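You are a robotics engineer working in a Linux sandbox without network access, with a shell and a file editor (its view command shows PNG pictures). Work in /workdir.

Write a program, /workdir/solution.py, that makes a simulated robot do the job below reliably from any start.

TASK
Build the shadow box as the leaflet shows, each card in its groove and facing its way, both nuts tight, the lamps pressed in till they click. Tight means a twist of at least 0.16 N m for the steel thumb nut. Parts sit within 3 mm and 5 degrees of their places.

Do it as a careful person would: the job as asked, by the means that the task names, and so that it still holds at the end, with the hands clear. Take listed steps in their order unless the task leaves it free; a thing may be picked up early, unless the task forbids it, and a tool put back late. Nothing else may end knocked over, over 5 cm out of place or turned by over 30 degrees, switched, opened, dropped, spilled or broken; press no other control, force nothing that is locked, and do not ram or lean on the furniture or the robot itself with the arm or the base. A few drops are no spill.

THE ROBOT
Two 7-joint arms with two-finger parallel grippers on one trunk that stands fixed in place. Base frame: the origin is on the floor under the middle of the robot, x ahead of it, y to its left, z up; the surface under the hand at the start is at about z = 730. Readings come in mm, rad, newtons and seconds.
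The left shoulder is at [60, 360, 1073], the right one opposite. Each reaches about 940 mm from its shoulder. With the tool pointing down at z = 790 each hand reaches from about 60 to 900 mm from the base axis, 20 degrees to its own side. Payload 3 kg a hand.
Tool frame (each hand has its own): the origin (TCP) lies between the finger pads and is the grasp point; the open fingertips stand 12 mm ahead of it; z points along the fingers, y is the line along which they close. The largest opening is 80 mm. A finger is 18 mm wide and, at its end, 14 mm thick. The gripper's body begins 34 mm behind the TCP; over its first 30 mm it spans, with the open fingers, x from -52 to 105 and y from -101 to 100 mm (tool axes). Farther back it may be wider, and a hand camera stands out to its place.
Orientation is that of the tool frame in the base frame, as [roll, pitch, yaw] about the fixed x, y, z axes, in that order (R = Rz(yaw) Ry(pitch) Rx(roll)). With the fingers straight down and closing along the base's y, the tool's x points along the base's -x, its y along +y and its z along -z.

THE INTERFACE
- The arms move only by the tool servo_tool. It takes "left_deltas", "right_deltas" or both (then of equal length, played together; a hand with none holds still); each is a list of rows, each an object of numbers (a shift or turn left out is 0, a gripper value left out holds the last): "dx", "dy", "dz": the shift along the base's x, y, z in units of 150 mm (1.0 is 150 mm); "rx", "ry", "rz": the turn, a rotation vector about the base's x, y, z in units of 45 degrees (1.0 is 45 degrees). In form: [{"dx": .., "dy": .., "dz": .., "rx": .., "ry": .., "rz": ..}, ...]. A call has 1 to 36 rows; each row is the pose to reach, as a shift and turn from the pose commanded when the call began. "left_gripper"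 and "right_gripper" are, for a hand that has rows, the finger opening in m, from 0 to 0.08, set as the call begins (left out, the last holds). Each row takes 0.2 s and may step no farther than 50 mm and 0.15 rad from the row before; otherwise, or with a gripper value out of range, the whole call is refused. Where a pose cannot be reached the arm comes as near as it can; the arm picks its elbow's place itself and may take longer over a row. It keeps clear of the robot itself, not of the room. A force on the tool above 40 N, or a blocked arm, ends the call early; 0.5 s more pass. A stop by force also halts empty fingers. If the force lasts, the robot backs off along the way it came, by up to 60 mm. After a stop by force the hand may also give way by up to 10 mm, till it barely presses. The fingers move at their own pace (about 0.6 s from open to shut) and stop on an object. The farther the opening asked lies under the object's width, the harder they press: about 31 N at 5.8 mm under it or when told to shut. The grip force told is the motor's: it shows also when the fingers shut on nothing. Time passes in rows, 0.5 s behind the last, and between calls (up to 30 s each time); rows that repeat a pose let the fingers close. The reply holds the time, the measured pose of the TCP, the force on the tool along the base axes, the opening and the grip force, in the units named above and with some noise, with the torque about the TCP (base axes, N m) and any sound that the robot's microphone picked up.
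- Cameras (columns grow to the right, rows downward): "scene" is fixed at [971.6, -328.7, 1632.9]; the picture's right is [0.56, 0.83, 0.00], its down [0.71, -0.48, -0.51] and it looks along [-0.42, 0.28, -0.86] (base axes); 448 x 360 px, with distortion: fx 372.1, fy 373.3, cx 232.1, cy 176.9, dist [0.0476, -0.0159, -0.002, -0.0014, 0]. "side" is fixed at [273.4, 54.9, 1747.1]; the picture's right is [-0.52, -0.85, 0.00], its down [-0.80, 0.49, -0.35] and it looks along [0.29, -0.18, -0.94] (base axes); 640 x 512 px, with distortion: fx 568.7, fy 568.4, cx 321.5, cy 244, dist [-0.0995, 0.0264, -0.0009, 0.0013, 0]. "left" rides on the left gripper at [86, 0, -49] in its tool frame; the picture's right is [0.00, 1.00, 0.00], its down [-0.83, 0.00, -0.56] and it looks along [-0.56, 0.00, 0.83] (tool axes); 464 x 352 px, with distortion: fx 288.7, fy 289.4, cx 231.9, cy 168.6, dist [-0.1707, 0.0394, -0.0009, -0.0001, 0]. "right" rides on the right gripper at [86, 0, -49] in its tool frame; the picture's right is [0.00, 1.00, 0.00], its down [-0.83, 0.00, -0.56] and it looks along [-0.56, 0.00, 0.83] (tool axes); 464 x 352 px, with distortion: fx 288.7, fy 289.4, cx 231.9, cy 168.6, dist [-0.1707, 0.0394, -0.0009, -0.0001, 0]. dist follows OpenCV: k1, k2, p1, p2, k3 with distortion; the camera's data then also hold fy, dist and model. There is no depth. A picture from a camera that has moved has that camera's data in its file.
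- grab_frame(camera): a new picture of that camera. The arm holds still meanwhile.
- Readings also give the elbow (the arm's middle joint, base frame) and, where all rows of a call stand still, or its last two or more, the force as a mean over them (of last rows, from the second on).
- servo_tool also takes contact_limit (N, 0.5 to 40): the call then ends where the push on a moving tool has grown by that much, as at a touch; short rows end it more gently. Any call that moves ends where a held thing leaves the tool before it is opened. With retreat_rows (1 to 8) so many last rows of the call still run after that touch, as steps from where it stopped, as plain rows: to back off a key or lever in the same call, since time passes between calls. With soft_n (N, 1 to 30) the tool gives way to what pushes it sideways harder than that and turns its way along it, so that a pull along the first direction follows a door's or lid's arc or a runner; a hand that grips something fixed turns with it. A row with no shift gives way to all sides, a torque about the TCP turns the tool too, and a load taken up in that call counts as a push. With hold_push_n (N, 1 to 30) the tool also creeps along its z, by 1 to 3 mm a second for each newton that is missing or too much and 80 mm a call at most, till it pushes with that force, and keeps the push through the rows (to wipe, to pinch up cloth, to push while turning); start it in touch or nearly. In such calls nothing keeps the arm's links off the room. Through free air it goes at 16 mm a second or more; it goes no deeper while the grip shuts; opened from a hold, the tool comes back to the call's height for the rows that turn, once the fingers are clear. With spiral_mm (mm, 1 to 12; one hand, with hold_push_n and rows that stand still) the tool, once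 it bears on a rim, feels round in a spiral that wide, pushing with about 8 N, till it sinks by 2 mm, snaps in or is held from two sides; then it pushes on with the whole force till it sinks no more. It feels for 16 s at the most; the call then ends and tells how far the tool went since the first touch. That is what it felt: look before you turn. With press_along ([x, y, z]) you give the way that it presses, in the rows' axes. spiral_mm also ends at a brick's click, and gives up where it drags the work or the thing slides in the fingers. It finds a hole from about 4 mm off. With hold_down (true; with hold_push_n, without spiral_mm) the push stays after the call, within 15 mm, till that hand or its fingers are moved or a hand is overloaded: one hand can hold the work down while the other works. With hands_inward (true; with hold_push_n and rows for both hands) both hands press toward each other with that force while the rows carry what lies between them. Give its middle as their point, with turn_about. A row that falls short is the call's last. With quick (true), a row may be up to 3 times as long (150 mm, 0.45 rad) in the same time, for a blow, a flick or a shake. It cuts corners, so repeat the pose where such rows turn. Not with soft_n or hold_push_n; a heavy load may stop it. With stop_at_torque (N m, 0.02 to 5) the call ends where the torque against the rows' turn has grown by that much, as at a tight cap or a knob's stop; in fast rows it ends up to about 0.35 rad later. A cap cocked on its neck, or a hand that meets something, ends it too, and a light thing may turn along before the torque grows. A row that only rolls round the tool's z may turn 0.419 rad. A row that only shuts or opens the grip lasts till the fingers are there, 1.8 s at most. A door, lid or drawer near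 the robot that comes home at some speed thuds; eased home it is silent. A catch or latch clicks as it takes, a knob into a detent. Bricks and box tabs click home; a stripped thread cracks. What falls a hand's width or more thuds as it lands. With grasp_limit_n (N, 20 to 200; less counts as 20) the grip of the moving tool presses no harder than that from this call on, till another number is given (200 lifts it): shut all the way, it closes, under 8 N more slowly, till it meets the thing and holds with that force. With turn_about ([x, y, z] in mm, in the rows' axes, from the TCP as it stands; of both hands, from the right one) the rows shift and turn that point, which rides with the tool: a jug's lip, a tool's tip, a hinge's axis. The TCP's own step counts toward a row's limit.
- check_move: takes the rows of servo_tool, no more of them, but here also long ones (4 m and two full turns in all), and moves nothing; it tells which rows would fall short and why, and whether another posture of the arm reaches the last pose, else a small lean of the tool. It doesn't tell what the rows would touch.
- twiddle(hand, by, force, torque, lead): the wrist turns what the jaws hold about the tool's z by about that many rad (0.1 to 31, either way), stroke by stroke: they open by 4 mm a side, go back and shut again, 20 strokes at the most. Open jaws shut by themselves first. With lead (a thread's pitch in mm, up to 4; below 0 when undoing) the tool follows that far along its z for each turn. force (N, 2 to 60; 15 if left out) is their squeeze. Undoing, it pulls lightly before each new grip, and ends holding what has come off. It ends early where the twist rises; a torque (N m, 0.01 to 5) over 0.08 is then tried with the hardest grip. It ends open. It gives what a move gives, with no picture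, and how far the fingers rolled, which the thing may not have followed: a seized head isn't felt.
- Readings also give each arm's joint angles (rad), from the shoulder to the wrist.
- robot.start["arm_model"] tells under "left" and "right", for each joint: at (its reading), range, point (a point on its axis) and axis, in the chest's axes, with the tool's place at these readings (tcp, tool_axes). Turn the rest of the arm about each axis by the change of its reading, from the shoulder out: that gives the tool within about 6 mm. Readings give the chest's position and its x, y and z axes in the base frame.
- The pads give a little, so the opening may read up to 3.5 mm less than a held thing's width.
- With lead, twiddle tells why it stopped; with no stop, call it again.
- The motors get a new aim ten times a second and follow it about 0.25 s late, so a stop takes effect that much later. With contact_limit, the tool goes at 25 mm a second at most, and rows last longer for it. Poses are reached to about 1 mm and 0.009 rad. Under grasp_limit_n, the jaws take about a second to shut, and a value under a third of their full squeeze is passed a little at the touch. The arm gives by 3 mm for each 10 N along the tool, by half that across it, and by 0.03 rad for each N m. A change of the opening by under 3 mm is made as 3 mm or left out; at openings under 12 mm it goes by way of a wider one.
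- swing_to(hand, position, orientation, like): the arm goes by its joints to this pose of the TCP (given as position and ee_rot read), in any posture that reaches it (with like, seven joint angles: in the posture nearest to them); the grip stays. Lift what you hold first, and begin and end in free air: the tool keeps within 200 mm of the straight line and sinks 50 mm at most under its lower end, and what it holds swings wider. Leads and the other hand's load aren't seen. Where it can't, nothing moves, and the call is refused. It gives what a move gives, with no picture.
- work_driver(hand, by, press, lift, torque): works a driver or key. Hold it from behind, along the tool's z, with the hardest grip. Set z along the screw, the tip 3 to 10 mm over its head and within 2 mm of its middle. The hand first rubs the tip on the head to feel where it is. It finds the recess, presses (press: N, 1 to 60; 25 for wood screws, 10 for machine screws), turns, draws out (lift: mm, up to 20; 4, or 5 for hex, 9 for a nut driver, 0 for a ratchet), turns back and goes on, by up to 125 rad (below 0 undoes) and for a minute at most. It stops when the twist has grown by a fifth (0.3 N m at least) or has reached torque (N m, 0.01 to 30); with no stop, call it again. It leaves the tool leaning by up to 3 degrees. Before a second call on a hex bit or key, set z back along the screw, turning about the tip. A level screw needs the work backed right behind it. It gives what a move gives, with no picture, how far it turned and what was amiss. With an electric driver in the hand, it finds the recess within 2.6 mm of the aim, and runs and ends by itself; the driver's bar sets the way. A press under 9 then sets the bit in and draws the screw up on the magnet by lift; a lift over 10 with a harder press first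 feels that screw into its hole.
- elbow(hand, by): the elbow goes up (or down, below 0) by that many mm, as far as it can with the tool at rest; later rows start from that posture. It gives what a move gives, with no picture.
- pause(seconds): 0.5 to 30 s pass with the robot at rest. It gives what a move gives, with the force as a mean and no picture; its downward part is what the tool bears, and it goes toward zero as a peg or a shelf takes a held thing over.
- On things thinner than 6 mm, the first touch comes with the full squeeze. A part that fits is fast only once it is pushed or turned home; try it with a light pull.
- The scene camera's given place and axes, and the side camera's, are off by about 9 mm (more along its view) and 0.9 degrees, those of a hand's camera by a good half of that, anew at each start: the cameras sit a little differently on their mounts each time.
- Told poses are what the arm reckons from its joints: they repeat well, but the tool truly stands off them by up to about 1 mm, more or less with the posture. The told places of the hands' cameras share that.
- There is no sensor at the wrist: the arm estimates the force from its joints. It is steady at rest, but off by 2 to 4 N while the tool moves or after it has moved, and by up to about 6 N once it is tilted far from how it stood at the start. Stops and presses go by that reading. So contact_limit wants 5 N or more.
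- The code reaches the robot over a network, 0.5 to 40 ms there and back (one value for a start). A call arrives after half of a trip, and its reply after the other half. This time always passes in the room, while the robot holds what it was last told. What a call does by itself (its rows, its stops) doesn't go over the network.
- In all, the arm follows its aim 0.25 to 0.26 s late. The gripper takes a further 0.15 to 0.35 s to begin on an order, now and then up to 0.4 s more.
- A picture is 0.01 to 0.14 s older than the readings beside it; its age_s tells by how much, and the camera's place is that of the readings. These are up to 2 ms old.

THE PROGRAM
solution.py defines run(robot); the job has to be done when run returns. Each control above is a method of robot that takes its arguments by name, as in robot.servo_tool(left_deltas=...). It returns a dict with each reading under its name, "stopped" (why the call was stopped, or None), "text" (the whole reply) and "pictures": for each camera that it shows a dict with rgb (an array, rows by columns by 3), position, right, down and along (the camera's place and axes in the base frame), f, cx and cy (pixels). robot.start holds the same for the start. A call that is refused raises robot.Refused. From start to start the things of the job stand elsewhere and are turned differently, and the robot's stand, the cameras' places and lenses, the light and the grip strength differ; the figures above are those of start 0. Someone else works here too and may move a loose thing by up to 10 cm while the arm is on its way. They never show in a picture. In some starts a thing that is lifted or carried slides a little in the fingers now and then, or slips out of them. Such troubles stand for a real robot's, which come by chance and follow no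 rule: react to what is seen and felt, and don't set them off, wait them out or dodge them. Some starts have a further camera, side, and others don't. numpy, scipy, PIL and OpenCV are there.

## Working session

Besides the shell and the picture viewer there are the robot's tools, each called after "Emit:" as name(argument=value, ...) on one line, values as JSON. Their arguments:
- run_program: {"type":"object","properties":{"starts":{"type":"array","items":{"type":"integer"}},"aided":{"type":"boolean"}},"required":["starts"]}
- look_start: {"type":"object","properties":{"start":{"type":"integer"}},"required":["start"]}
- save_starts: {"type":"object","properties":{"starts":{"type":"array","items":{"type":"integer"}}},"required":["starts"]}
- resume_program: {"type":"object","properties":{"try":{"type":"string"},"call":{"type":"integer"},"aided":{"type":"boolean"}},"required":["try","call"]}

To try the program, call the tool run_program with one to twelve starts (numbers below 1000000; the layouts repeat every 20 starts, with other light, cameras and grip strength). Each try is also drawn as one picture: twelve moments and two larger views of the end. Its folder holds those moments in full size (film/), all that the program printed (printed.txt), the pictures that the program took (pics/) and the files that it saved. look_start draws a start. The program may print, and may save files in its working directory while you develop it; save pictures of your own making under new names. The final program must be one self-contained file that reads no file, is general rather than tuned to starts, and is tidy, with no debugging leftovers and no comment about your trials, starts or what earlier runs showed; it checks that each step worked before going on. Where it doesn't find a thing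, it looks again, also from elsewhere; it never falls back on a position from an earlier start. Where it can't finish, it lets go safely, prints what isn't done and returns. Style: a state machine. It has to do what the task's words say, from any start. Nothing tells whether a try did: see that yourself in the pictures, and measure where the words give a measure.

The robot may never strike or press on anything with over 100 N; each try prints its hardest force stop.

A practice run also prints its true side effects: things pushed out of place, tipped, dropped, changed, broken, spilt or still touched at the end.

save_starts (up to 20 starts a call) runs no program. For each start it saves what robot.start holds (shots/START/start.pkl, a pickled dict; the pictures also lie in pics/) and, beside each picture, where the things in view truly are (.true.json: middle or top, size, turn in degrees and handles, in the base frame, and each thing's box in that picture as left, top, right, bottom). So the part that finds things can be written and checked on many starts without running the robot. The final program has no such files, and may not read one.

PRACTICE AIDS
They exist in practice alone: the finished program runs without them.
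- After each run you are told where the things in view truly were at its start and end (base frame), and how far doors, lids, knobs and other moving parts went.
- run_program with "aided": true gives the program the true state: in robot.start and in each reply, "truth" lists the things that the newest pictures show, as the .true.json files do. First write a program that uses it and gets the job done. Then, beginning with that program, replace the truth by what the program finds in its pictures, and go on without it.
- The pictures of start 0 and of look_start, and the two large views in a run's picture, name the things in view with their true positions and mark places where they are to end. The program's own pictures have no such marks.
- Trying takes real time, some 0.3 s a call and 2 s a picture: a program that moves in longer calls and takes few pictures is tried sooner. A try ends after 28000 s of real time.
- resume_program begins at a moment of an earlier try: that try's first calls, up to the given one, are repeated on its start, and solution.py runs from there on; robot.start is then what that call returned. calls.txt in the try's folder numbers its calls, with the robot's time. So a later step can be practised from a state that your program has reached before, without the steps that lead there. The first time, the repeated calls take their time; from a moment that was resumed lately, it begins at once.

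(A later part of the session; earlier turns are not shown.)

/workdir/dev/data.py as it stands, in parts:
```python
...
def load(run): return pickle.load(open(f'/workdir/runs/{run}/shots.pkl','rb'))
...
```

Emit:
run_program(starts=[100,101,102,104,105,106,110,111,113,114,116,118], aided=true)

```text
start 100: the program ran to its end; ended at 672 s after 401 calls; force stops 0; side effects: none; picture: runs/016_start100/film.png
truly, at the start (base frame, mm): clear pane middle [675.0, 160.0, 789.0], turned -90.0 degrees; white scene card middle [567.0, 160.0, 789.0], turned -90.0 degrees; red scene card middle [495.0, 160.0, 789.0], turned -90.0 degrees; green scene card middle [711.0, 160.0, 789.0], turned -90.0 degrees; teal scene card middle [603.0, 160.0, 789.0], turned -90.0 degrees; grey scene card middle [531.0, 160.0, 789.0], turned -90.0 degrees; gold scene card middle [639.0, 160.0, 789.0], turned -90.0 degrees; blue scene card middle [747.0, 160.0, 789.0], turned -90.0 degrees; shadow box lid middle [668.0, -305.0, 751.0], turned 5.0 degrees; steel thumb nut middle [508.0, -328.0, 745.0], turned -26.0 degrees; push-in lamp middle [747.0, -115.0, 750.0], turned 135.0 degrees; steel thumb nut middle [499.0, -65.0, 745.0], turned -123.0 degrees; push-in lamp middle [472.0, -270.0, 750.0], turned -122.0 degrees; gift tray middle [617.0, -545.0, 742.0], turned -90.0 degrees; orange peg stamp middle [804.0, -412.0, 758.0], turned -90.0 degrees; green peg stamp middle [804.0, -465.0, 758.0], turned -90.0 degrees
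truly, at the end (base frame, mm): clear pane middle [675.0, 160.0, 789.0], turned -90.0 degrees; white scene card middle [567.0, 160.0, 789.0], turned -90.0 degrees; red scene card middle [495.0, 131.0, 789.0], turned -90.0 degrees; green scene card middle [616.0, -56.0, 799.0], turned -90.0 degrees; teal scene card middle [630.0, -56.0, 799.0], turned -90.0 degrees; grey scene card middle [644.0, -56.0, 799.0], turned -90.0 degrees; gold scene card middle [658.0, -56.0, 799.0], turned -90.0 degrees; blue scene card middle [672.0, -56.0, 799.0], turned -90.0 degrees; shadow box lid middle [668.0, -305.0, 751.0], turned 5.0 degrees; steel thumb nut middle [508.0, -328.0, 745.0], turned -26.0 degrees; push-in lamp middle [677.0, -164.0, 750.0], turned 35.0 degrees; steel thumb nut middle [499.0, -65.0, 745.0], turned -123.0 degrees; push-in lamp middle [471.0, -270.0, 750.0], turned 176.0 degrees; folded green t-shirt middle [618.0, -568.0, 744.0], turned -91.0 degrees; gift tray middle [617.0, -545.0, 742.0], turned -90.0 degrees
insert_card: the card does not go into its groove
insert_card: the card does not go into its groove
insert_card: the card does not go into its groove
insert_card: the card does not go into its groove
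insert_card: the card does not go into its groove
insert_card: the card does not go into its groove
insert_card: the card does not go into its groove
insert_card: the card does not go into its groove
insert_card: the card does not go into its groove
insert_card: the card does not go into its groove
Not done: red card, white card, pane, lid, right nut, left nut, left lamp, right lamp

start 101: the program ran to its end; ended at 982 s after 355 calls; force stops 0; side effects: none; picture: runs/016_start101/film.png
truly, at the start (base frame, mm): clear pane middle [525.0, 160.0, 789.0], turned -90.0 degrees; white scene card middle [417.0, 160.0, 789.0], turned -90.0 degrees; red scene card middle [345.0, 160.0, 789.0], turned -90.0 degrees; green scene card middle [561.0, 160.0, 789.0], turned -90.0 degrees; teal scene card middle [453.0, 160.0, 789.0], turned -90.0 degrees; grey scene card middle [381.0, 160.0, 789.0], turned -90.0 degrees; gold scene card middle [489.0, 160.0, 789.0], turned -90.0 degrees; blue scene card middle [597.0, 160.0, 789.0], turned -90.0 degrees; shadow box lid middle [548.0, -270.0, 751.0], turned -90.0 degrees; steel thumb nut middle [324.0, -285.0, 745.0], turned -98.0 degrees; push-in lamp middle [369.0, -158.0, 750.0], turned -9.0 degrees; steel thumb nut middle [379.0, -59.0, 745.0], turned 3.0 degrees; push-in lamp middle [367.0, -303.0, 750.0], turned -24.0 degrees; shadow box case middle [488.0, -55.0, 803.0], turned -90.0 degrees; shadow box leaflet middle [756.0, -55.0, 872.0], turned -90.0 degrees; orange peg stamp middle [654.0, -412.0, 758.0], turned -90.0 degrees
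truly, at the end (base frame, mm): clear pane middle [425.0, -55.0, 799.0], turned -91.0 degrees; white scene card middle [439.0, -55.0, 799.0], turned -91.0 degrees; red scene card middle [453.0, -55.0, 799.0], turned -91.0 degrees; green scene card middle [467.0, -56.0, 799.0], turned -91.0 degrees; teal scene card middle [481.0, -55.0, 799.0], turned -91.0 degrees; grey scene card middle [495.0, -55.0, 799.0], turned -91.0 degrees; gold scene card middle [509.0, -55.0, 799.0], turned -91.0 degrees; blue scene card middle [523.0, -55.0, 799.0], turned -91.0 degrees; shadow box lid middle [489.0, -55.0, 862.0], turned -91.0 degrees; steel thumb nut middle [488.0, 22.0, 862.0], turned -48.0 degrees; push-in lamp middle [545.0, -21.0, 856.0], turned -43.0 degrees; steel thumb nut middle [486.0, -131.0, 862.0], turned 44.0 degrees; push-in lamp middle [544.0, -91.0, 856.0], turned -63.0 degrees; folded green t-shirt middle [467.0, -568.0, 744.0], turned -91.0 degrees; gift tray middle [467.0, -545.0, 742.0], turned -90.0 degrees; purple peg stamp middle [654.0, -518.0, 758.0], turned -90.0 degrees
place_lid: the lid does not go over the studs
HEARD 306 885.2 snap
take_part: the lamp is not where it was
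HEARD 352 977.3 snap
The shadow box is built.

start 102: the program ran to its end; ended at 942 s after 309 calls; force stops 0; side effects: none; picture: runs/016_start102/film.png
truly, at the start (base frame, mm): clear pane middle [475.0, 210.0, 789.0], turned -90.0 degrees; white scene card middle [367.0, 210.0, 789.0], turned -90.0 degrees; red scene card middle [295.0, 210.0, 789.0], turned -90.0 degrees; green scene card middle [511.0, 210.0, 789.0], turned -90.0 degrees; teal scene card middle [403.0, 210.0, 789.0], turned -90.0 degrees; grey scene card middle [331.0, 210.0, 789.0], turned -90.0 degrees; gold scene card middle [439.0, 210.0, 789.0], turned -90.0 degrees; blue scene card middle [547.0, 210.0, 789.0], turned -90.0 degrees; shadow box lid middle [498.0, -220.0, 751.0], turned -90.0 degrees; steel thumb nut middle [274.0, -210.0, 745.0], turned 167.0 degrees; push-in lamp middle [283.0, -290.0, 750.0], turned -139.0 degrees; steel thumb nut middle [268.0, 63.0, 745.0], turned 30.0 degrees; push-in lamp middle [355.0, -266.0, 750.0], turned 134.0 degrees; orange peg stamp middle [604.0, -362.0, 758.0], turned -90.0 degrees; green peg stamp middle [604.0, -415.0, 758.0], turned -90.0 degrees; shadow box leaflet middle [706.0, -5.0, 872.0], turned -90.0 degrees
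truly, at the end (base frame, mm): clear pane middle [375.0, -5.0, 799.0], turned -90.0 degrees; white scene card middle [389.0, -4.0, 799.0], turned -90.0 degrees; red scene card middle [403.0, -4.0, 799.0], turned -90.0 degrees; green scene card middle [417.0, -5.0, 799.0], turned -90.0 degrees; teal scene card middle [432.0, -5.0, 799.0], turned -90.0 degrees; grey scene card middle [446.0, -5.0, 799.0], turned -90.0 degrees; gold scene card middle [460.0, -4.0, 799.0], turned -90.0 degrees; blue scene card middle [474.0, -5.0, 799.0], turned -90.0 degrees; shadow box lid middle [438.0, -4.0, 862.0], turned -90.0 degrees; steel thumb nut middle [438.0, 72.0, 862.0], turned 165.0 degrees; push-in lamp middle [493.0, -39.0, 856.0], turned -73.0 degrees; steel thumb nut middle [437.0, -81.0, 862.0], turned -114.0 degrees; push-in lamp middle [494.0, 31.0, 856.0], turned -73.0 degrees; folded green t-shirt middle [418.0, -518.0, 744.0], turned -91.0 degrees; gift tray middle [417.0, -495.0, 742.0], turned -90.0 degrees; red peg stamp middle [604.0, -521.0, 758.0], turned -90.0 degrees
take_part: the fingers stand 0.0 mm apart on a thing of 25 mm
HEARD 272 863.1 snap
HEARD 305 936.5 snap
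The shadow box is built.

start 104: the program ran to its end; ended at 952 s after 320 calls; force stops 0; side effects: none; picture: runs/016_start104/film.png
truly, at the start (base frame, mm): clear pane middle [575.0, 210.0, 789.0], turned -90.0 degrees; white scene card middle [467.0, 210.0, 789.0], turned -90.0 degrees; red scene card middle [395.0, 210.0, 789.0], turned -90.0 degrees; green scene card middle [611.0, 210.0, 789.0], turned -90.0 degrees; teal scene card middle [503.0, 210.0, 789.0], turned -90.0 degrees; grey scene card middle [431.0, 210.0, 789.0], turned -90.0 degrees; gold scene card middle [539.0, 210.0, 789.0], turned -90.0 degrees; blue scene card middle [647.0, 210.0, 789.0], turned -90.0 degrees; shadow box lid middle [598.0, -220.0, 751.0], turned -90.0 degrees; steel thumb nut middle [414.0, -45.0, 745.0], turned 57.0 degrees; push-in lamp middle [437.0, 4.0, 750.0], turned 88.0 degrees; steel thumb nut middle [489.0, -191.0, 745.0], turned -130.0 degrees; push-in lamp middle [369.0, -261.0, 750.0], turned 129.0 degrees; shadow box case middle [538.0, -5.0, 803.0], turned -90.0 degrees; shadow box leaflet middle [806.0, -5.0, 872.0], turned -90.0 degrees; shadow box project board middle [627.0, -5.0, 749.0], turned -90.0 degrees
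truly, at the end (base frame, mm): clear pane middle [475.0, -4.0, 799.0], turned -91.0 degrees; white scene card middle [489.0, -5.0, 799.0], turned -91.0 degrees; red scene card middle [503.0, -5.0, 799.0], turned -91.0 degrees; green scene card middle [517.0, -5.0, 799.0], turned -91.0 degrees; teal scene card middle [531.0, -5.0, 799.0], turned -91.0 degrees; grey scene card middle [545.0, -5.0, 799.0], turned -91.0 degrees; gold scene card middle [559.0, -4.0, 799.0], turned -91.0 degrees; blue scene card middle [574.0, -5.0, 799.0], turned -91.0 degrees; shadow box lid middle [538.0, -5.0, 862.0], turned -91.0 degrees; steel thumb nut middle [538.0, 72.0, 862.0], turned 165.0 degrees; push-in lamp middle [594.0, 29.0, 856.0], turned -58.0 degrees; steel thumb nut middle [536.0, -81.0, 862.0], turned -153.0 degrees; push-in lamp middle [593.0, -41.0, 856.0], turned -79.0 degrees; folded green t-shirt middle [518.0, -518.0, 744.0], turned -91.0 degrees; gift tray middle [517.0, -495.0, 742.0], turned -90.0 degrees; red peg stamp middle [704.0, -521.0, 758.0], turned -90.0 degrees
take_part: the fingers stand 0.0 mm apart on a thing of 25 mm
HEARD 285 875.6 snap
HEARD 317 946.2 snap
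The shadow box is built.

start 105: the program ran to its end; ended at 1025 s after 361 calls; force stops 0; side effects: none; picture: runs/016_start105/film.png
truly, at the start (base frame, mm): clear pane middle [575.0, 260.0, 789.0], turned -90.0 degrees; white scene card middle [467.0, 260.0, 789.0], turned -90.0 degrees; red scene card middle [395.0, 260.0, 789.0], turned -90.0 degrees; green scene card middle [611.0, 260.0, 789.0], turned -90.0 degrees; teal scene card middle [503.0, 260.0, 789.0], turned -90.0 degrees; grey scene card middle [431.0, 260.0, 789.0], turned -90.0 degrees; gold scene card middle [539.0, 260.0, 789.0], turned -90.0 degrees; blue scene card middle [647.0, 260.0, 789.0], turned -90.0 degrees; shadow box lid middle [598.0, -170.0, 751.0], turned -90.0 degrees; steel thumb nut middle [407.0, -56.0, 745.0], turned 66.0 degrees; push-in lamp middle [683.0, 1.0, 750.0], turned 31.0 degrees; steel thumb nut middle [368.0, -159.0, 745.0], turned -46.0 degrees; push-in lamp middle [470.0, -95.0, 750.0], turned -18.0 degrees; shadow box case middle [538.0, 45.0, 803.0], turned -90.0 degrees; shadow box project board middle [627.0, 45.0, 749.0], turned -90.0 degrees
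truly, at the end (base frame, mm): clear pane middle [475.0, 46.0, 799.0], turned -90.0 degrees; white scene card middle [489.0, 46.0, 799.0], turned -90.0 degrees; red scene card middle [503.0, 46.0, 799.0], turned -90.0 degrees; green scene card middle [517.0, 45.0, 799.0], turned -90.0 degrees; teal scene card middle [531.0, 46.0, 799.0], turned -90.0 degrees; grey scene card middle [545.0, 45.0, 799.0], turned -90.0 degrees; gold scene card middle [559.0, 46.0, 799.0], turned -90.0 degrees; blue scene card middle [573.0, 45.0, 799.0], turned -90.0 degrees; shadow box lid middle [538.0, 46.0, 862.0], turned -90.0 degrees; steel thumb nut middle [537.0, 122.0, 862.0], turned 84.0 degrees; push-in lamp middle [592.0, 11.0, 856.0], turned 132.0 degrees; steel thumb nut middle [537.0, -31.0, 862.0], turned -65.0 degrees; push-in lamp middle [593.0, 81.0, 856.0], turned -63.0 degrees; folded green t-shirt middle [517.0, -468.0, 744.0], turned -91.0 degrees; gift tray middle [517.0, -445.0, 742.0], turned -90.0 degrees; blue peg stamp middle [704.0, -524.0, 758.0], turned -90.0 degrees
HEARD 296 899.9 snap
take_part: the lamp is not where it was
take_part: the fingers stand 0.0 mm apart on a thing of 22 mm
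HEARD 358 1019.4 snap
The shadow box is built.

start 106: the program ran to its end; ended at 1025 s after 363 calls; force stops 0; side effects: none; picture: runs/016_start106/film.png
truly, at the start (base frame, mm): clear pane middle [525.0, 210.0, 789.0], turned -90.0 degrees; white scene card middle [417.0, 210.0, 789.0], turned -90.0 degrees; red scene card middle [345.0, 210.0, 789.0], turned -90.0 degrees; green scene card middle [561.0, 210.0, 789.0], turned -90.0 degrees; teal scene card middle [453.0, 210.0, 789.0], turned -90.0 degrees; grey scene card middle [381.0, 210.0, 789.0], turned -90.0 degrees; gold scene card middle [489.0, 210.0, 789.0], turned -90.0 degrees; blue scene card middle [597.0, 210.0, 789.0], turned -90.0 degrees; shadow box lid middle [548.0, -220.0, 751.0], turned -90.0 degrees; steel thumb nut middle [346.0, -220.0, 745.0], turned -21.0 degrees; push-in lamp middle [380.0, 52.0, 750.0], turned -137.0 degrees; steel thumb nut middle [605.0, -106.0, 745.0], turned 63.0 degrees; push-in lamp middle [428.0, -227.0, 750.0], turned 134.0 degrees; orange peg stamp middle [654.0, -362.0, 758.0], turned -90.0 degrees; green peg stamp middle [654.0, -415.0, 758.0], turned -90.0 degrees; purple peg stamp middle [654.0, -468.0, 758.0], turned -90.0 degrees
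truly, at the end (base frame, mm): clear pane middle [425.0, -4.0, 799.0], turned -90.0 degrees; white scene card middle [439.0, -3.0, 799.0], turned -90.0 degrees; red scene card middle [453.0, -4.0, 799.0], turned -90.0 degrees; green scene card middle [467.0, -4.0, 799.0], turned -90.0 degrees; teal scene card middle [481.0, -4.0, 799.0], turned -90.0 degrees; grey scene card middle [495.0, -4.0, 799.0], turned -90.0 degrees; gold scene card middle [509.0, -5.0, 799.0], turned -90.0 degrees; blue scene card middle [524.0, -4.0, 799.0], turned -90.0 degrees; shadow box lid middle [488.0, -5.0, 862.0], turned -90.0 degrees; steel thumb nut middle [487.0, -81.0, 862.0], turned 25.0 degrees; push-in lamp middle [543.0, -40.0, 856.0], turned -13.0 degrees; steel thumb nut middle [487.0, 72.0, 862.0], turned -176.0 degrees; push-in lamp middle [543.0, 30.0, 856.0], turned -76.0 degrees; folded green t-shirt middle [468.0, -518.0, 744.0], turned -91.0 degrees; gift tray middle [467.0, -495.0, 742.0], turned -90.0 degrees; red peg stamp middle [654.0, -521.0, 758.0], turned -90.0 degrees
HEARD 299 890.0 snap
take_part: the fingers met something on their way down
HEARD 360 1019.3 snap
The shadow box is built.

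start 110: the program ran to its end; ended at 950 s after 326 calls; force stops 0; side effects: none; picture: runs/016_start110/film.png
truly, at the start (base frame, mm): clear pane middle [525.0, 160.0, 789.0], turned -90.0 degrees; white scene card middle [417.0, 160.0, 789.0], turned -90.0 degrees; red scene card middle [345.0, 160.0, 789.0], turned -90.0 degrees; green scene card middle [561.0, 160.0, 789.0], turned -90.0 degrees; teal scene card middle [453.0, 160.0, 789.0], turned -90.0 degrees; grey scene card middle [381.0, 160.0, 789.0], turned -90.0 degrees; gold scene card middle [489.0, 160.0, 789.0], turned -90.0 degrees; blue scene card middle [597.0, 160.0, 789.0], turned -90.0 degrees; shadow box lid middle [545.0, -287.0, 751.0], turned 97.0 degrees; steel thumb nut middle [378.0, -139.0, 745.0], turned 111.0 degrees; push-in lamp middle [416.0, -241.0, 750.0], turned 110.0 degrees; steel thumb nut middle [433.0, -170.0, 745.0], turned 152.0 degrees; push-in lamp middle [353.0, -34.0, 750.0], turned -154.0 degrees; shadow box leaflet middle [756.0, -55.0, 872.0], turned -90.0 degrees; shadow box case middle [488.0, -55.0, 803.0], turned -90.0 degrees; shadow box project board middle [577.0, -55.0, 749.0], turned -90.0 degrees
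truly, at the end (base frame, mm): clear pane middle [425.0, -54.0, 799.0], turned -90.0 degrees; white scene card middle [439.0, -54.0, 799.0], turned -91.0 degrees; red scene card middle [453.0, -54.0, 799.0], turned -91.0 degrees; green scene card middle [467.0, -54.0, 799.0], turned -91.0 degrees; teal scene card middle [481.0, -54.0, 799.0], turned -91.0 degrees; grey scene card middle [495.0, -55.0, 799.0], turned -91.0 degrees; gold scene card middle [509.0, -54.0, 799.0], turned -90.0 degrees; blue scene card middle [523.0, -55.0, 799.0], turned -91.0 degrees; shadow box lid middle [489.0, -55.0, 862.0], turned -91.0 degrees; steel thumb nut middle [487.0, -131.0, 862.0], turned -148.0 degrees; push-in lamp middle [544.0, -21.0, 856.0], turned -62.0 degrees; steel thumb nut middle [488.0, 22.0, 862.0], turned -117.0 degrees; push-in lamp middle [544.0, -91.0, 856.0], turned -63.0 degrees; folded green t-shirt middle [468.0, -568.0, 744.0], turned -91.0 degrees; gift tray middle [467.0, -545.0, 742.0], turned -90.0 degrees; purple peg stamp middle [654.0, -518.0, 758.0], turned -90.0 degrees
HEARD 279 842.8 snap
HEARD 323 945.7 snap
The shadow box is built.

start 111: the program ran to its end; ended at 1012 s after 367 calls; force stops 0; side effects: none; picture: runs/016_start111/film.png
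truly, at the start (base frame, mm): clear pane middle [525.0, 110.0, 789.0], turned -90.0 degrees; white scene card middle [417.0, 110.0, 789.0], turned -90.0 degrees; red scene card middle [345.0, 110.0, 789.0], turned -90.0 degrees; green scene card middle [561.0, 110.0, 789.0], turned -90.0 degrees; teal scene card middle [453.0, 110.0, 789.0], turned -90.0 degrees; grey scene card middle [381.0, 110.0, 789.0], turned -90.0 degrees; gold scene card middle [489.0, 110.0, 789.0], turned -90.0 degrees; blue scene card middle [597.0, 110.0, 789.0], turned -90.0 degrees; shadow box lid middle [548.0, -320.0, 751.0], turned -90.0 degrees; steel thumb nut middle [619.0, -158.0, 745.0], turned 79.0 degrees; push-in lamp middle [327.0, -300.0, 750.0], turned -87.0 degrees; steel thumb nut middle [371.0, -22.0, 745.0], turned -178.0 degrees; push-in lamp middle [424.0, -293.0, 750.0], turned 175.0 degrees; shadow box case middle [488.0, -105.0, 803.0], turned -90.0 degrees; orange peg stamp middle [654.0, -462.0, 758.0], turned -90.0 degrees; shadow box leaflet middle [756.0, -105.0, 872.0], turned -90.0 degrees
truly, at the end (base frame, mm): clear pane middle [425.0, -103.0, 799.0], turned -91.0 degrees; white scene card middle [439.0, -104.0, 799.0], turned -91.0 degrees; red scene card middle [453.0, -104.0, 799.0], turned -91.0 degrees; green scene card middle [467.0, -104.0, 799.0], turned -91.0 degrees; teal scene card middle [481.0, -105.0, 799.0], turned -91.0 degrees; grey scene card middle [495.0, -105.0, 799.0], turned -91.0 degrees; gold scene card middle [509.0, -106.0, 799.0], turned -91.0 degrees; blue scene card middle [523.0, -106.0, 799.0], turned -91.0 degrees; shadow box lid middle [488.0, -104.0, 862.0], turned -91.0 degrees; steel thumb nut middle [488.0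, -28.0, 862.0], turned 157.0 degrees; push-in lamp middle [542.0, -140.0, 856.0], turned 47.0 degrees; steel thumb nut middle [487.0, -181.0, 862.0], turned -113.0 degrees; push-in lamp middle [543.0, -70.0, 856.0], turned -77.0 degrees; gift tray middle [467.0, -595.0, 742.0], turned -90.0 degrees; folded green t-shirt middle [468.0, -618.0, 744.0], turned -91.0 degrees; green peg stamp middle [654.0, -515.0, 758.0], turned -90.0 degrees
HEARD 317 913.4 snap
take_part: the fingers stand 0.0 mm apart on a thing of 22 mm
HEARD 364 1007.1 snap
The shadow box is built.

start 113: the program ran to its end; ended at 1015 s after 575 calls; force stops 0; side effects: none; picture: runs/016_start113/film.png
truly, at the start (base frame, mm): clear pane middle [575.0, 210.0, 789.0], turned -90.0 degrees; white scene card middle [467.0, 210.0, 789.0], turned -90.0 degrees; red scene card middle [395.0, 210.0, 789.0], turned -90.0 degrees; green scene card middle [611.0, 210.0, 789.0], turned -90.0 degrees; teal scene card middle [503.0, 210.0, 789.0], turned -90.0 degrees; grey scene card middle [431.0, 210.0, 789.0], turned -90.0 degrees; gold scene card middle [539.0, 210.0, 789.0], turned -90.0 degrees; blue scene card middle [647.0, 210.0, 789.0], turned -90.0 degrees; shadow box lid middle [598.0, -220.0, 751.0], turned -90.0 degrees; steel thumb nut middle [372.0, -208.0, 745.0], turned -16.0 degrees; push-in lamp middle [464.0, -231.0, 750.0], turned -105.0 degrees; steel thumb nut middle [671.0, 90.0, 745.0], turned 172.0 degrees; push-in lamp middle [643.0, -62.0, 750.0], turned 71.0 degrees; shadow box case middle [538.0, -5.0, 803.0], turned -90.0 degrees; shadow box project board middle [627.0, -5.0, 749.0], turned -90.0 degrees; orange peg stamp middle [704.0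, -362.0, 758.0], turned -90.0 degrees
truly, at the end (base frame, mm): clear pane middle [574.0, 210.0, 789.0], turned -90.0 degrees; white scene card middle [467.0, 210.0, 789.0], turned -90.0 degrees; red scene card middle [350.0, 148.0, 747.0], turned -88.0 degrees; green scene card middle [611.0, 209.0, 789.0], turned -90.0 degrees; teal scene card middle [531.0, -5.0, 799.0], turned -90.0 degrees; grey scene card middle [545.0, -4.0, 799.0], turned -90.0 degrees; gold scene card middle [559.0, -5.0, 799.0], turned -89.0 degrees; blue scene card middle [573.0, -6.0, 799.0], turned -89.0 degrees; shadow box lid middle [599.0, -256.0, 751.0], turned 0.0 degrees; steel thumb nut middle [372.0, -208.0, 745.0], turned -16.0 degrees; push-in lamp middle [462.0, -230.0, 750.0], turned 166.0 degrees; steel thumb nut middle [560.0, -158.0, 745.0], turned -143.0 degrees; push-in lamp middle [542.0, -120.0, 750.0], turned 0.0 degrees; folded green t-shirt middle [518.0, -518.0, 744.0], turned -91.0 degrees; gift tray middle [517.0, -495.0, 742.0], turned -90.0 degrees; red peg stamp middle [704.0, -521.0, 758.0], turned -90.0 degrees
take_card: the left arm stopped: stopped in row 3 (left hand): the held thing left the tool; the commanded pose is now the measured one
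insert_card: the card does not go into its groove
take_card: the left arm stopped: stopped in row 3 (left hand): the held thing left the tool; the commanded pose is now the measured one
insert_card: the card does not go into its groove
insert_card: the card does not go into its groove
insert_card: the card does not go into its groove
insert_card: the card does not go into its groove
insert_card: the card does not go into its groove
insert_card: the card does not go into its groove
insert_card: the card does not go into its groove
insert_card: the card does not go into its groove
insert_card: the card does not go into its groove
insert_card: the card does not go into its groove
insert_card: the card does not go into its groove
HEARD 565 997.4 thud
letting go: the right arm stopped: stopped in row 9 (right hand): the held thing left the tool; the commanded pose is now the measured one
check_card: the red card is neither in its groove nor in the rack
check_card: the red card is neither in its groove nor in the rack
Not done: red card, white card, pane, lid, right nut, left nut, left lamp, right lamp

start 114: the program ran to its end; ended at 936 s after 323 calls; force stops 0; side effects: none; picture: runs/016_start114/film.png
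truly, at the start (base frame, mm): clear pane middle [525.0, 160.0, 789.0], turned -90.0 degrees; white scene card middle [417.0, 160.0, 789.0], turned -90.0 degrees; red scene card middle [345.0, 160.0, 789.0], turned -90.0 degrees; green scene card middle [561.0, 160.0, 789.0], turned -90.0 degrees; teal scene card middle [453.0, 160.0, 789.0], turned -90.0 degrees; grey scene card middle [381.0, 160.0, 789.0], turned -90.0 degrees; gold scene card middle [489.0, 160.0, 789.0], turned -90.0 degrees; blue scene card middle [597.0, 160.0, 789.0], turned -90.0 degrees; shadow box lid middle [545.0, -298.0, 751.0], turned 91.0 degrees; steel thumb nut middle [429.0, -190.0, 745.0], turned 1.0 degrees; push-in lamp middle [386.0, -111.0, 750.0], turned 61.0 degrees; steel thumb nut middle [319.0, -90.0, 745.0], turned 160.0 degrees; push-in lamp middle [443.0, -349.0, 750.0], turned 97.0 degrees; orange peg stamp middle [654.0, -412.0, 758.0], turned -90.0 degrees; shadow box leaflet middle [756.0, -55.0, 872.0], turned -90.0 degrees; shadow box case middle [488.0, -55.0, 803.0], turned -90.0 degrees
truly, at the end (base frame, mm): clear pane middle [425.0, -55.0, 799.0], turned -91.0 degrees; white scene card middle [439.0, -55.0, 799.0], turned -91.0 degrees; red scene card middle [453.0, -54.0, 799.0], turned -90.0 degrees; green scene card middle [467.0, -55.0, 799.0], turned -91.0 degrees; teal scene card middle [481.0, -55.0, 799.0], turned -91.0 degrees; grey scene card middle [496.0, -55.0, 799.0], turned -91.0 degrees; gold scene card middle [510.0, -54.0, 799.0], turned -91.0 degrees; blue scene card middle [524.0, -55.0, 799.0], turned -91.0 degrees; shadow box lid middle [489.0, -55.0, 862.0], turned -91.0 degrees; steel thumb nut middle [488.0, 22.0, 862.0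], turned 30.0 degrees; push-in lamp middle [544.0, -21.0, 856.0], turned -53.0 degrees; steel thumb nut middle [487.0, -131.0, 862.0], turned 108.0 degrees; push-in lamp middle [543.0, -91.0, 856.0], turned 77.0 degrees; folded green t-shirt middle [468.0, -568.0, 744.0], turned -91.0 degrees; gift tray middle [467.0, -545.0, 742.0], turned -90.0 degrees; purple peg stamp middle [654.0, -518.0, 758.0], turned -90.0 degrees
HEARD 270 830.4 snap
take_part: the fingers stand 0.0 mm apart on a thing of 22 mm
HEARD 320 931.3 snap
The shadow box is built.

start 116: the program ran to its end; ended at 966 s after 351 calls; force stops 0; side effects: none; picture: runs/016_start116/film.png
truly, at the start (base frame, mm): clear pane middle [525.0, 160.0, 789.0], turned -90.0 degrees; white scene card middle [417.0, 160.0, 789.0], turned -90.0 degrees; red scene card middle [345.0, 160.0, 789.0], turned -90.0 degrees; green scene card middle [561.0, 160.0, 789.0], turned -90.0 degrees; teal scene card middle [453.0, 160.0, 789.0], turned -90.0 degrees; grey scene card middle [381.0, 160.0, 789.0], turned -90.0 degrees; gold scene card middle [489.0, 160.0, 789.0], turned -90.0 degrees; blue scene card middle [597.0, 160.0, 789.0], turned -90.0 degrees; shadow box lid middle [548.0, -270.0, 751.0], turned -90.0 degrees; steel thumb nut middle [357.0, -19.0, 745.0], turned -137.0 degrees; push-in lamp middle [398.0, -319.0, 750.0], turned 147.0 degrees; steel thumb nut middle [623.0, -113.0, 745.0], turned 49.0 degrees; push-in lamp middle [330.0, -85.0, 750.0], turned 52.0 degrees; shadow box case middle [488.0, -55.0, 803.0], turned -90.0 degrees; shadow box leaflet middle [756.0, -55.0, 872.0], turned -90.0 degrees; shadow box project board middle [577.0, -55.0, 749.0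], turned -90.0 degrees
truly, at the end (base frame, mm): clear pane middle [425.0, -54.0, 799.0], turned -90.0 degrees; white scene card middle [439.0, -54.0, 799.0], turned -90.0 degrees; red scene card middle [453.0, -54.0, 799.0], turned -90.0 degrees; green scene card middle [467.0, -55.0, 799.0], turned -90.0 degrees; teal scene card middle [481.0, -55.0, 799.0], turned -90.0 degrees; grey scene card middle [495.0, -56.0, 799.0], turned -90.0 degrees; gold scene card middle [509.0, -55.0, 799.0], turned -90.0 degrees; blue scene card middle [524.0, -55.0, 799.0], turned -90.0 degrees; shadow box lid middle [488.0, -56.0, 862.0], turned -90.0 degrees; steel thumb nut middle [487.0, -131.0, 862.0], turned -82.0 degrees; push-in lamp middle [543.0, -91.0, 856.0], turned -79.0 degrees; steel thumb nut middle [488.0, 22.0, 862.0], turned 106.0 degrees; push-in lamp middle [543.0, -21.0, 856.0], turned -53.0 degrees; folded green t-shirt middle [468.0, -568.0, 744.0], turned -91.0 degrees; gift tray middle [467.0, -545.0, 742.0], turned -90.0 degrees; purple peg stamp middle [654.0, -518.0, 758.0], turned -90.0 degrees
move_lid: the fingers met something on their way down
HEARD 318 898.1 snap
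HEARD 348 961.1 snap
The shadow box is built.

start 118: the program ran to its end; ended at 1078 s after 492 calls; force stops 0; side effects: none; picture: runs/016_start118/film.png
truly, at the start (base frame, mm): clear pane middle [525.0, 160.0, 789.0], turned -90.0 degrees; white scene card middle [417.0, 160.0, 789.0], turned -90.0 degrees; red scene card middle [345.0, 160.0, 789.0], turned -90.0 degrees; green scene card middle [561.0, 160.0, 789.0], turned -90.0 degrees; teal scene card middle [453.0, 160.0, 789.0], turned -90.0 degrees; grey scene card middle [381.0, 160.0, 789.0], turned -90.0 degrees; gold scene card middle [489.0, 160.0, 789.0], turned -90.0 degrees; blue scene card middle [597.0, 160.0, 789.0], turned -90.0 degrees; shadow box lid middle [548.0, -270.0, 751.0], turned -90.0 degrees; steel thumb nut middle [390.0, -137.0, 745.0], turned -180.0 degrees; push-in lamp middle [322.0, -71.0, 750.0], turned 2.0 degrees; steel thumb nut middle [591.0, -115.0, 745.0], turned -68.0 degrees; push-in lamp middle [348.0, -192.0, 750.0], turned -90.0 degrees; shadow box case middle [488.0, -55.0, 803.0], turned -90.0 degrees; shadow box leaflet middle [756.0, -55.0, 872.0], turned -90.0 degrees; shadow box project board middle [577.0, -55.0, 749.0], turned -90.0 degrees
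truly, at the end (base frame, mm): clear pane middle [425.0, -55.0, 799.0], turned -89.0 degrees; white scene card middle [439.0, -55.0, 799.0], turned -89.0 degrees; red scene card middle [453.0, -54.0, 799.0], turned -89.0 degrees; green scene card middle [467.0, -54.0, 799.0], turned -89.0 degrees; teal scene card middle [481.0, -54.0, 799.0], turned -89.0 degrees; grey scene card middle [495.0, -55.0, 799.0], turned -89.0 degrees; gold scene card middle [509.0, -54.0, 799.0], turned -89.0 degrees; blue scene card middle [522.0, -54.0, 799.0], turned -89.0 degrees; shadow box lid middle [487.0, -55.0, 862.0], turned -89.0 degrees; steel thumb nut middle [389.0, -135.0, 745.0], turned 167.0 degrees; push-in lamp middle [542.0, -259.0, 750.0], turned -165.0 degrees; steel thumb nut middle [488.0, -131.0, 862.0], turned -6.0 degrees; push-in lamp middle [577.0, -223.0, 750.0], turned -105.0 degrees; folded green t-shirt middle [468.0, -568.0, 744.0], turned -91.0 degrees; gift tray middle [467.0, -545.0, 742.0], turned -90.0 degrees; purple peg stamp middle [654.0, -518.0, 758.0], turned -90.0 degrees
move_part: there is no free place for the nut
move_part: there is no free place for the nut
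move_part: there is no free place for the nut
move_part: there is no free place for the nut
move_part: there is no free place for the nut
move_part: there is no free place for the nut
move_part: there is no free place for the nut
move_part: there is no free place for the nut
move_part: there is no free place for the nut
move_part: there is no free place for the nut
Not done: left nut, left lamp, right lamp
```

```bash
cd /workdir; grep -n -A32 ' rake ' runs/016_start100/states.txt | cut -c1-190 | head -40; grep -A14 "take_card \['red" runs/016_start100/states.txt | head -16 | cut -c1-190
```

```text
55:72 t101 real142 rake ['blue card']
56-      73 servo r t105.7 [767.4, -163.5, 900.1] w80.0 F[-0.6, -0.9, 1.2]  
57-   > parts 1 [('lamp', 112.0, -69.2, 106, 0.77)]
58-   > take right [-143.  215.   92.   90.    0.    0.] w 2 o 20 room -20.0
59-      75 servo r t110.9 [531.4, 116.4, 922.5] w20.0 F[1.7, -0.1, 2.1]  
60-      76 servo r t112.6 [494.1, 160.8, 860.4] w20.0 F[-0.3, -0.6, 1.9]  
61-      77 servo r t114.3 [493.8, 160.7, 829.9] w20.0 F[0.7, -0.6, 1.5]  
62-      78 servo r t116.0 [493.8, 160.7, 830.0] w2.0 F[0.7, -0.5, 1.7]  
63-      79 servo r t117.1 [493.7, 160.3, 860.3] w2.0 F[-0.8, 0.3, -0.1]  
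64-      80 servo r t118.2 [493.8, 159.8, 973.8] w2.0 F[0.2, 0.0, -0.1]  
65-      81 servo r t121.7 [764.1, -113.6, 862.7] w2.0 F[-0.2, -0.3, 1.5]  
66-      82 servo r t123.2 [764.2, -114.0, 837.6] w2.0 F[-0.1, -0.7, 1.7]  
67-      83 servo r t127.3 [764.1, -200.7, 837.2] w2.0 F[-0.7, 0.5, 1.7]  
68-      84 servo r t130.7 [707.9, -217.2, 841.3] w2.0 F[-1.5, -0.7, 0.9]  stopped in row 14 (right hand): the force on the tool changed by as much as was asked; the commanded pose now lies 
69-      85 servo r t131.4 [708.7, -214.9, 841.8] w2.0 F[0.1, -3.8, 1.9]  
70-   > down [-143.  215.   98.   90.    0.    0.]
71-      86 servo r t135.5 [493.2, 162.4, 877.4] w2.0 F[-0.4, -0.8, 2.1]  
72-      87 servo r t137.8 [493.9, 159.6, 836.5] w2.0 F[0.3, -1.6, 1.7]  
73-      88 servo r t139.5 [493.9, 159.6, 836.5] w20.0 F[-0.2, -1.3, 1.2]  
74-      89 servo r t140.4 [494.6, 160.2, 923.5] w20.0 F[0.2, 0.0, 1.1]  
75-89 t140 real251 survey ['blue card']
76-      90 servo r t143.7 [744.7, -14.8, 979.3] w80.0 F[-0.7, -0.5, 0.3]  
77-      92 servo r t145.6 [706.9, -212.3, 980.0] w80.0 F[0.4, 1.4, 1.0]  
78-      94 servo r t149.0 [569.5, -264.6, 979.1] w80.0 F[-0.2, 0.2, -0.3]  
79-      96 servo r t150.9 [549.7, -54.8, 979.9] w80.0 F[0.2, -0.8, -0.3]  
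80-      98 servo r t153.2 [647.7, 44.7, 979.3] w80.0 F[0.2, -1.5, 1.0]  
81-   > parts 5 [('nut', -139.4, -10.3, 0, 0.9), ('lamp', -167.0, -206.2, -94, 0.77), ('nut', -129.8, -274.0, 0, 0.76), ('lamp', 35.2, -99.5, -62, 0.59)]
82-99 t153 real268 clear_gap ['blue card']
83-99 t153 real268 take_card ['blue card']
84-   > take left [109. 215.  92. -90.   0.   0.] w 2 o 20 room -20.0
85-      100 servo r t157.9 [449.7, -521.4, 1100.1] w80.0 F[-1.0, -0.9, 1.2]  
86-      101 elbow r t159.1 [450.3, -520.3, 1100.0] w80.0 F[-0.2, -0.2, 1.6]  
87-      102 servo l t163.6 [745.5, 160.6, 861.2] w19.8 F[0.4, 0.5, 0.8]  
156 t266 real512 take_card ['red card']
   > take left [-143.  215.   92.  -90.    0.    0.] w 2 o 20 room -20.0
      157 servo l t270.3 [492.8, 159.4, 860.9] w20.0 F[0.9, 1.5, -0.7]  
      158 servo l t272.0 [492.9, 159.1, 830.4] w20.0 F[1.1, 0.2, 0.3]  
      159 servo l t273.7 [493.0, 159.1, 830.4] w2.0 F[1.3, 0.1, 0.5]  
      160 servo l t275.0 [492.5, 158.6, 860.7] w2.0 F[1.4, 2.1, 0.0]  
      161 servo l t276.1 [493.8, 160.6, 975.2] w2.0 F[0.7, 1.7, -1.7]  
161 t276 real532 insert_card ['red card']
      162 servo l t279.3 [602.6, -53.5, 953.5] w2.0 F[0.2, 0.6, -1.2]  
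      163 servo l t280.9 [602.8, -52.5, 938.9] w2.0 F[1.2, 1.1, 0.3]  stopped in row 5 (left hand): the force on the tool changed by as much as was asked; the commanded pose now lies on the 
   > TROUBLE insert_card the card does not go into its groove
   > down [-143.  215.   92.  -90.    0.    0.]
      164 servo l t283.8 [492.5, 158.5, 873.3] w2.0 F[0.7, 1.1, -1.1]  
      165 servo l t286.1 [493.6, 159.6, 831.4] w2.0 F[0.5, 0.2, -1.0]  
      166 servo l t287.8 [493.8, 159.7, 831.1] w20.0 F[0.0, 0.8, 0.0]  
--
```

```bash
cd /workdir && cat > dev/tr.py <<'E'
# tr.py RUN name [from to]: true place of a thing in every picture, in the board frame, when it changes
import sys,glob,pickle,numpy as np
run=glob.glob(f'/workdir/runs/{sys.argv[1]}*')[0]
S=pickle.load(open(run+'/shots.pkl','rb')); c=None
for s in S:
    for t in s['truth'] or []:
        if 'case' in t['name'] and c is None: c=np.array([*t['centre'][:2],739.])
seen=[]
lo,hi=(int(sys.argv[3]),int(sys.argv[4])) if len(sys.argv)>3 else (0,9999)
for s in S:
    for t in s['truth'] or []:
        if sys.argv[2] in t['name'] and lo<=s['n']<=hi:
            p=np.array(t['centre'])-c
            if all(np.abs(p-q).max()>1.5 for q in seen[-2:]): seen.append(p); print(s['n'],s['name'],t['name'],p.round(1),t['tilt'],t['yaw'])
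E
python3 dev/tr.py 016_start100 'red scene'; python3 dev/tr.py 016_start113 'red scene'; python3 dev/tr.py 016_start105 'red scene';  python3 dev/tr.py 016_start111 'red scene'; python3 dev/tr.py 016_start118 'red scene'; for i in 100 113; do python3 dev/tr.py 016_start$i lamp;  python3 dev/tr.py 016_start$i nut; done
```

```text
4 find_case_bluecard red scene card [-143.  215.   50.] 0 -90.0
91 survey_bluecard red scene card [-143.  209.   50.] 0 -90.0
169 check_card_redcard red scene card [-143.  211.   50.] 0 -90.0
222 check_card_redcard red scene card [-143.  204.   50.] 0 -90.0
247 check_card_redcard red scene card [-143.  201.   50.] 0 -90.0
297 check_card_redcard red scene card [-144.  199.   50.] 0 -90.0
323 check_card_redcard red scene card [-143.  196.   50.] 0 -90.0
348 check_card_redcard red scene card [-144.  193.   50.] 0 -90.0
373 check_card_redcard red scene card [-143.  191.   50.] 0 -90.0
4 find_case_bluecard red scene card [-143.  215.   50.] 0 -90.0
98 survey_bluecard red scene card [-143.  213.   50.] 0 -90.0
150 survey_bluecard red scene card [-142.  211.   50.] 1 -90.0
277 check_card_tealcard red scene card [-144.  211.   50.] 0 -90.0
418 check_card_redcard red scene card [-144.  209.   50.] 0 -90.0
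445 check_card_redcard red scene card [-144.  207.   50.] 0 -90.0
545 check_card_redcard red scene card [-144.  204.   50.] 0 -90.0
568 check_card_redcard red scene card [-188.  153.    8.] 132 -88.0
4 find_case_bluecard red scene card [-143.  215.   50.] 0 -90.0
176 check_card_redcard red scene card [-36.   0.  60.] 0 -90.0
4 find_case_bluecard red scene card [-143.  215.   50.] 0 -90.0
173 check_card_redcard red scene card [-34.   0.  60.] 0 -90.0
4 find_case_bluecard red scene card [-143.  215.   50.] 0 -90.0
172 check_card_redcard red scene card [-36.   1.  60.] 0 -90.0
4 find_case_bluecard push-in lamp [109. -60.  11.] 90 135.0
4 find_case_bluecard push-in lamp [-166. -215.   11.] 90 -122.0
91 survey_bluecard push-in lamp [  39. -109.   11.] 90 35.0
4 find_case_bluecard steel thumb nut [-130. -273.    6.] 0 -26.0
4 find_case_bluecard steel thumb nut [-139.  -10.    6.] 0 -123.0
4 find_case_bluecard push-in lamp [ -74. -226.   11.] 90 -105.0
4 find_case_bluecard push-in lamp [105. -57.  11.] 90 71.0
82 rake_bluecard push-in lamp [ -76. -225.   11.] 90 165.0
98 survey_bluecard push-in lamp [  43. -104.   11.] 90 60.0
150 survey_bluecard push-in lamp [   4. -115.   11.] 90 0.0
152 survey_bluecard push-in lamp [ -76. -225.   11.] 90 165.0
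4 find_case_bluecard steel thumb nut [-166. -203.    6.] 0 -16.0
4 find_case_bluecard steel thumb nut [133.  95.   6.] 0 172.0
123 survey_bluecard steel thumb nut [159. -17.   6.] 0 -150.0
125 survey_bluecard steel thumb nut [-166. -203.    6.] 0 -16.0
150 survey_bluecard steel thumb nut [  22. -153.    6.] 0 -143.0
```

```bash
cd /workdir && grep -B3 -A1 'left the tool' runs/016_start113/states.txt | grep -v TROUBLE | cut -c1-130; echo; grep -h -A13 ' rake ' runs/016_start1{05,06,11,13,16,18}/states.txt | grep -c 'force on'; for i in 05 06 11 13 16 18; do echo $i; awk '/ rake /{f=1} / survey /{f=0} f' runs/016_start1$i/states.txt | grep -E 'servo r t[0-9.]+ \[[-0-9.]+, [-0-9.]+, 8(3[6-9]|4)|parts' | cut -c1-120; done; grep -h 'tint' runs/016*/states.txt | awk '{print $3,$(NF)}' | sort | uniq -c | awk '{a[$2]=a[$2]" "$3} END{for(k in a) print k,a[k]}' | tr -d '[]'
```

```text
      182 servo l t331.6 [646.5, 210.1, 830.9] w20.0 F[-0.5, 0.1, -1.5]  
      183 servo l t333.4 [646.6, 210.1, 831.0] w2.0 F[-0.9, 0.9, -1.4]  
      184 servo l t334.6 [646.3, 210.0, 860.8] w2.0 F[0.8, 1.1, -1.2]  
      185 servo l t335.6 [645.7, 209.8, 974.7] w0.0 F[0.0, 0.0, -3.0]  stopped in row 3 (left hand): the held thing left the tool;
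      186 servo l t337.3 [646.0, 210.2, 974.5] w20.0 F[0.1, -0.7, -2.2]  
--
      270 servo l t495.4 [502.0, 210.5, 861.4] w20.3 F[2.0, 0.0, 0.6]  
      271 servo l t497.1 [502.1, 209.4, 831.2] w20.3 F[-0.3, -0.2, -1.4]  
      272 servo l t498.6 [502.1, 209.4, 831.2] w2.0 F[-0.1, 0.2, -1.8]  
      273 servo l t499.7 [501.9, 209.6, 861.0] w0.0 F[-0.6, -0.6, -1.0]  stopped in row 3 (left hand): the held thing left the too
      274 servo l t501.5 [501.9, 209.6, 860.8] w20.0 F[-0.6, -1.0, -0.7]  
--
      564 servo r t995.2 [505.0, -5.6, 941.8] w2.0 F[0.4, 0.1, 0.1]  stopped in row 5 (right hand): the force on the tool changed 
   > down [-143.  215.   92.   90.    0.    0.]
      565 servo r t997.4 [396.3, 209.5, 975.1] w0.0 F[0.7, 0.9, -0.9] thud stopped in row 9 (right hand): the held thing left the 
      566 servo r t999.1 [395.9, 209.5, 975.1] w20.0 F[1.1, 0.9, -0.6]  

1
05
   > parts 1 [('lamp', 135.2, -44.8, 28, 0.74)]
      88 servo r t146.5 [664.5, 68.5, 839.3] w2.0 F[-0.2, 0.8, 1.3]  
      89 servo r t153.8 [663.8, -100.1, 839.3] w2.0 F[0.5, -0.1, 0.2]  
      90 servo r t158.1 [573.7, -122.4, 839.7] w2.0 F[1.1, 0.2, 2.1]  
      91 servo r t158.9 [573.3, -118.4, 839.3] w2.0 F[0.4, -1.4, 1.5]  
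      93 servo r t165.5 [394.9, 262.7, 836.5] w2.0 F[0.7, 1.7, 1.2]  
      94 servo r t167.3 [394.9, 262.7, 836.5] w20.0 F[0.3, 1.9, 1.4]  
06
   > parts 1 [('nut', 117.7, -100.6, 0, 0.99)]
      88 servo r t142.7 [613.3, -90.7, 839.0] w2.0 F[-1.9, 0.3, 1.2]  
      89 servo r t145.8 [612.3, -151.4, 838.6] w2.0 F[0.3, -0.5, -0.4]  
      90 servo r t147.7 [583.1, -159.2, 838.9] w2.0 F[0.6, -0.6, 0.2]  
      91 servo r t148.4 [583.1, -155.3, 838.7] w2.0 F[-0.3, -1.0, 0.9]  
      93 servo r t155.1 [344.4, 210.3, 837.2] w2.0 F[1.1, -1.5, 2.0]  
      94 servo r t156.8 [344.3, 210.4, 837.1] w20.0 F[-0.2, -1.2, 1.2]  
11
   > parts 1 [('nut', 130.9, -53.0, 0, 0.99)]
      90 servo r t146.9 [615.3, -123.2, 837.9] w2.1 F[0.6, 1.7, -0.7]  
      91 servo r t152.6 [615.2, -249.4, 838.5] w2.1 F[-0.2, 0.8, -0.7]  
      92 servo r t156.2 [545.7, -266.5, 838.3] w2.1 F[-0.4, 0.7, 0.4]  
      93 servo r t156.9 [545.4, -263.0, 838.3] w2.1 F[-1.1, 0.2, 0.3]  
      95 servo r t163.5 [345.3, 111.2, 836.1] w2.1 F[-0.5, 0.2, 0.2]  
      96 servo r t165.2 [345.3, 111.2, 836.1] w20.0 F[-0.3, 0.2, 0.2]  
13
   > parts 1 [('nut', 133.2, 97.2, 0, 0.93), ('lamp', 100.8, -65.0, 70, 0.69)]
      89 servo r t146.1 [665.4, -54.7, 839.4] w2.0 F[1.5, -0.1, 0.6]  
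      90 servo r t150.6 [665.5, -151.7, 838.9] w2.0 F[1.1, 2.1, -0.2]  
      91 servo r t153.9 [614.4, -166.6, 841.6] w2.0 F[0.6, 0.1, 0.9]  stopped in row 13 (right hand): the force on the t
      92 servo r t154.6 [615.4, -163.9, 842.5] w2.0 F[1.7, -2.2, 0.4]  
      94 servo r t161.1 [396.3, 210.2, 836.9] w2.0 F[0.3, 1.1, 0.3]  
      95 servo r t162.9 [397.6, 210.7, 837.2] w20.0 F[1.0, 0.9, 0.4]  
   > parts 1 [('nut', 132.8, 95.4, 0, 0.82)]
      115 servo r t200.2 [666.6, 110.4, 837.1] w2.0 F[0.3, 1.0, 1.5]  
      116 servo r t207.1 [665.9, -45.6, 837.2] w2.0 F[0.2, 2.4, 0.3]  
      117 servo r t207.8 [665.9, -41.5, 836.8] w2.0 F[1.3, -0.7, -0.1]  
      119 servo r t214.5 [397.0, 210.0, 837.5] w2.0 F[0.5, 0.2, 1.0]  
      120 servo r t216.3 [396.8, 210.1, 837.5] w20.0 F[1.0, 0.2, 0.9]  
   > parts 1 [('nut', 160.2, -16.0, 0, 0.81)]
      140 servo r t250.0 [666.7, 50.5, 838.2] w2.0 F[0.5, 0.3, 1.7]  
      141 servo r t257.8 [666.4, -127.3, 838.9] w2.0 F[1.5, 1.8, 0.3]  
      142 servo r t259.3 [666.5, -151.2, 838.5] w2.0 F[0.9, 0.9, -0.6]  
      143 servo r t263.3 [586.1, -171.0, 838.8] w2.0 F[2.3, 1.3, -0.2]  
      144 servo r t264.0 [586.9, -168.5, 839.6] w2.0 F[1.5, -2.9, 0.6]  
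      146 servo r t270.9 [397.3, 210.6, 837.2] w2.0 F[-0.2, -0.3, 1.7]  
      147 servo r t272.6 [397.4, 210.5, 837.2] w20.0 F[0.2, 0.0, 1.8]  
16
   > parts 1 [('nut', 135.1, -57.9, 0, 0.98)]
      104 servo r t165.4 [613.6, -74.3, 837.5] w2.0 F[-0.2, 0.0, 2.5]  
      105 servo r t171.2 [613.3, -200.7, 837.8] w2.0 F[0.8, 2.4, 0.9]  
      106 servo r t173.5 [573.6, -210.4, 837.8] w2.0 F[1.4, 0.2, 0.9]  
      107 servo r t174.2 [573.6, -206.7, 838.0] w2.0 F[0.3, -1.3, 0.9]  
      109 servo r t181.0 [343.0, 159.2, 836.8] w2.0 F[1.6, 1.4, 2.9]  
      110 servo r t182.7 [343.0, 159.2, 836.8] w20.0 F[1.0, 1.2, 3.2]  
18
   > parts 1 [('nut', 103.5, -59.5, 0, 0.99)]
      89 servo r t146.4 [614.7, -119.0, 839.0] w2.1 F[0.2, 1.6, 1.3]  
      90 servo r t150.4 [614.5, -201.3, 838.9] w2.1 F[0.3, 2.7, 2.0]  
      91 servo r t154.7 [524.5, -224.2, 838.7] w2.1 F[-0.3, 1.8, -1.8]  
      92 servo r t155.4 [524.2, -219.8, 838.7] w2.1 F[1.0, -0.3, -0.1]  
      94 servo r t162.0 [345.4, 160.4, 837.6] w2.1 F[2.2, 1.2, 1.3]  
      95 servo r t163.7 [345.4, 160.4, 837.6] w19.9 F[1.9, 1.1, 1.4]  
gold  0.05 0.07 0.08 0.09 0.12 0.13 0.14 0.17 0.21 0.2
red  0.11 0.13 0.17 0.18 0.21 0.24 0.25 0.27 0.2 0.32 0.36 0.37 0.43 1.48 1.53 1.5 1.67 1.68 1.6 1.78 1.88 1.9 2.01 2.08 2.0 2.52 2.56 2.58 2.61 2.6
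grey  0.02 0.03 0.04 0.05 0.06 0.08 0.09 0.2
white  0.02 0.03 0.04 0.05 0.07 0.08 0.09 0.18
teal  0.04 0.06 0.08 0.11 0.14 0.15 0.1 0.23 0.27 0.28 1.02 1.04
pane  0.02 0.03 0.04 0.05 0.06 0.09 0.16
green  0.02 0.03 0.04 0.07 0.08 0.13 0.15 0.17 0.23 0.32 0.61
blue  0.02 0.03 0.04 0.05 0.06 0.08 0.09 0.13 0.16 0.17 0.2 1.13 1.25
```

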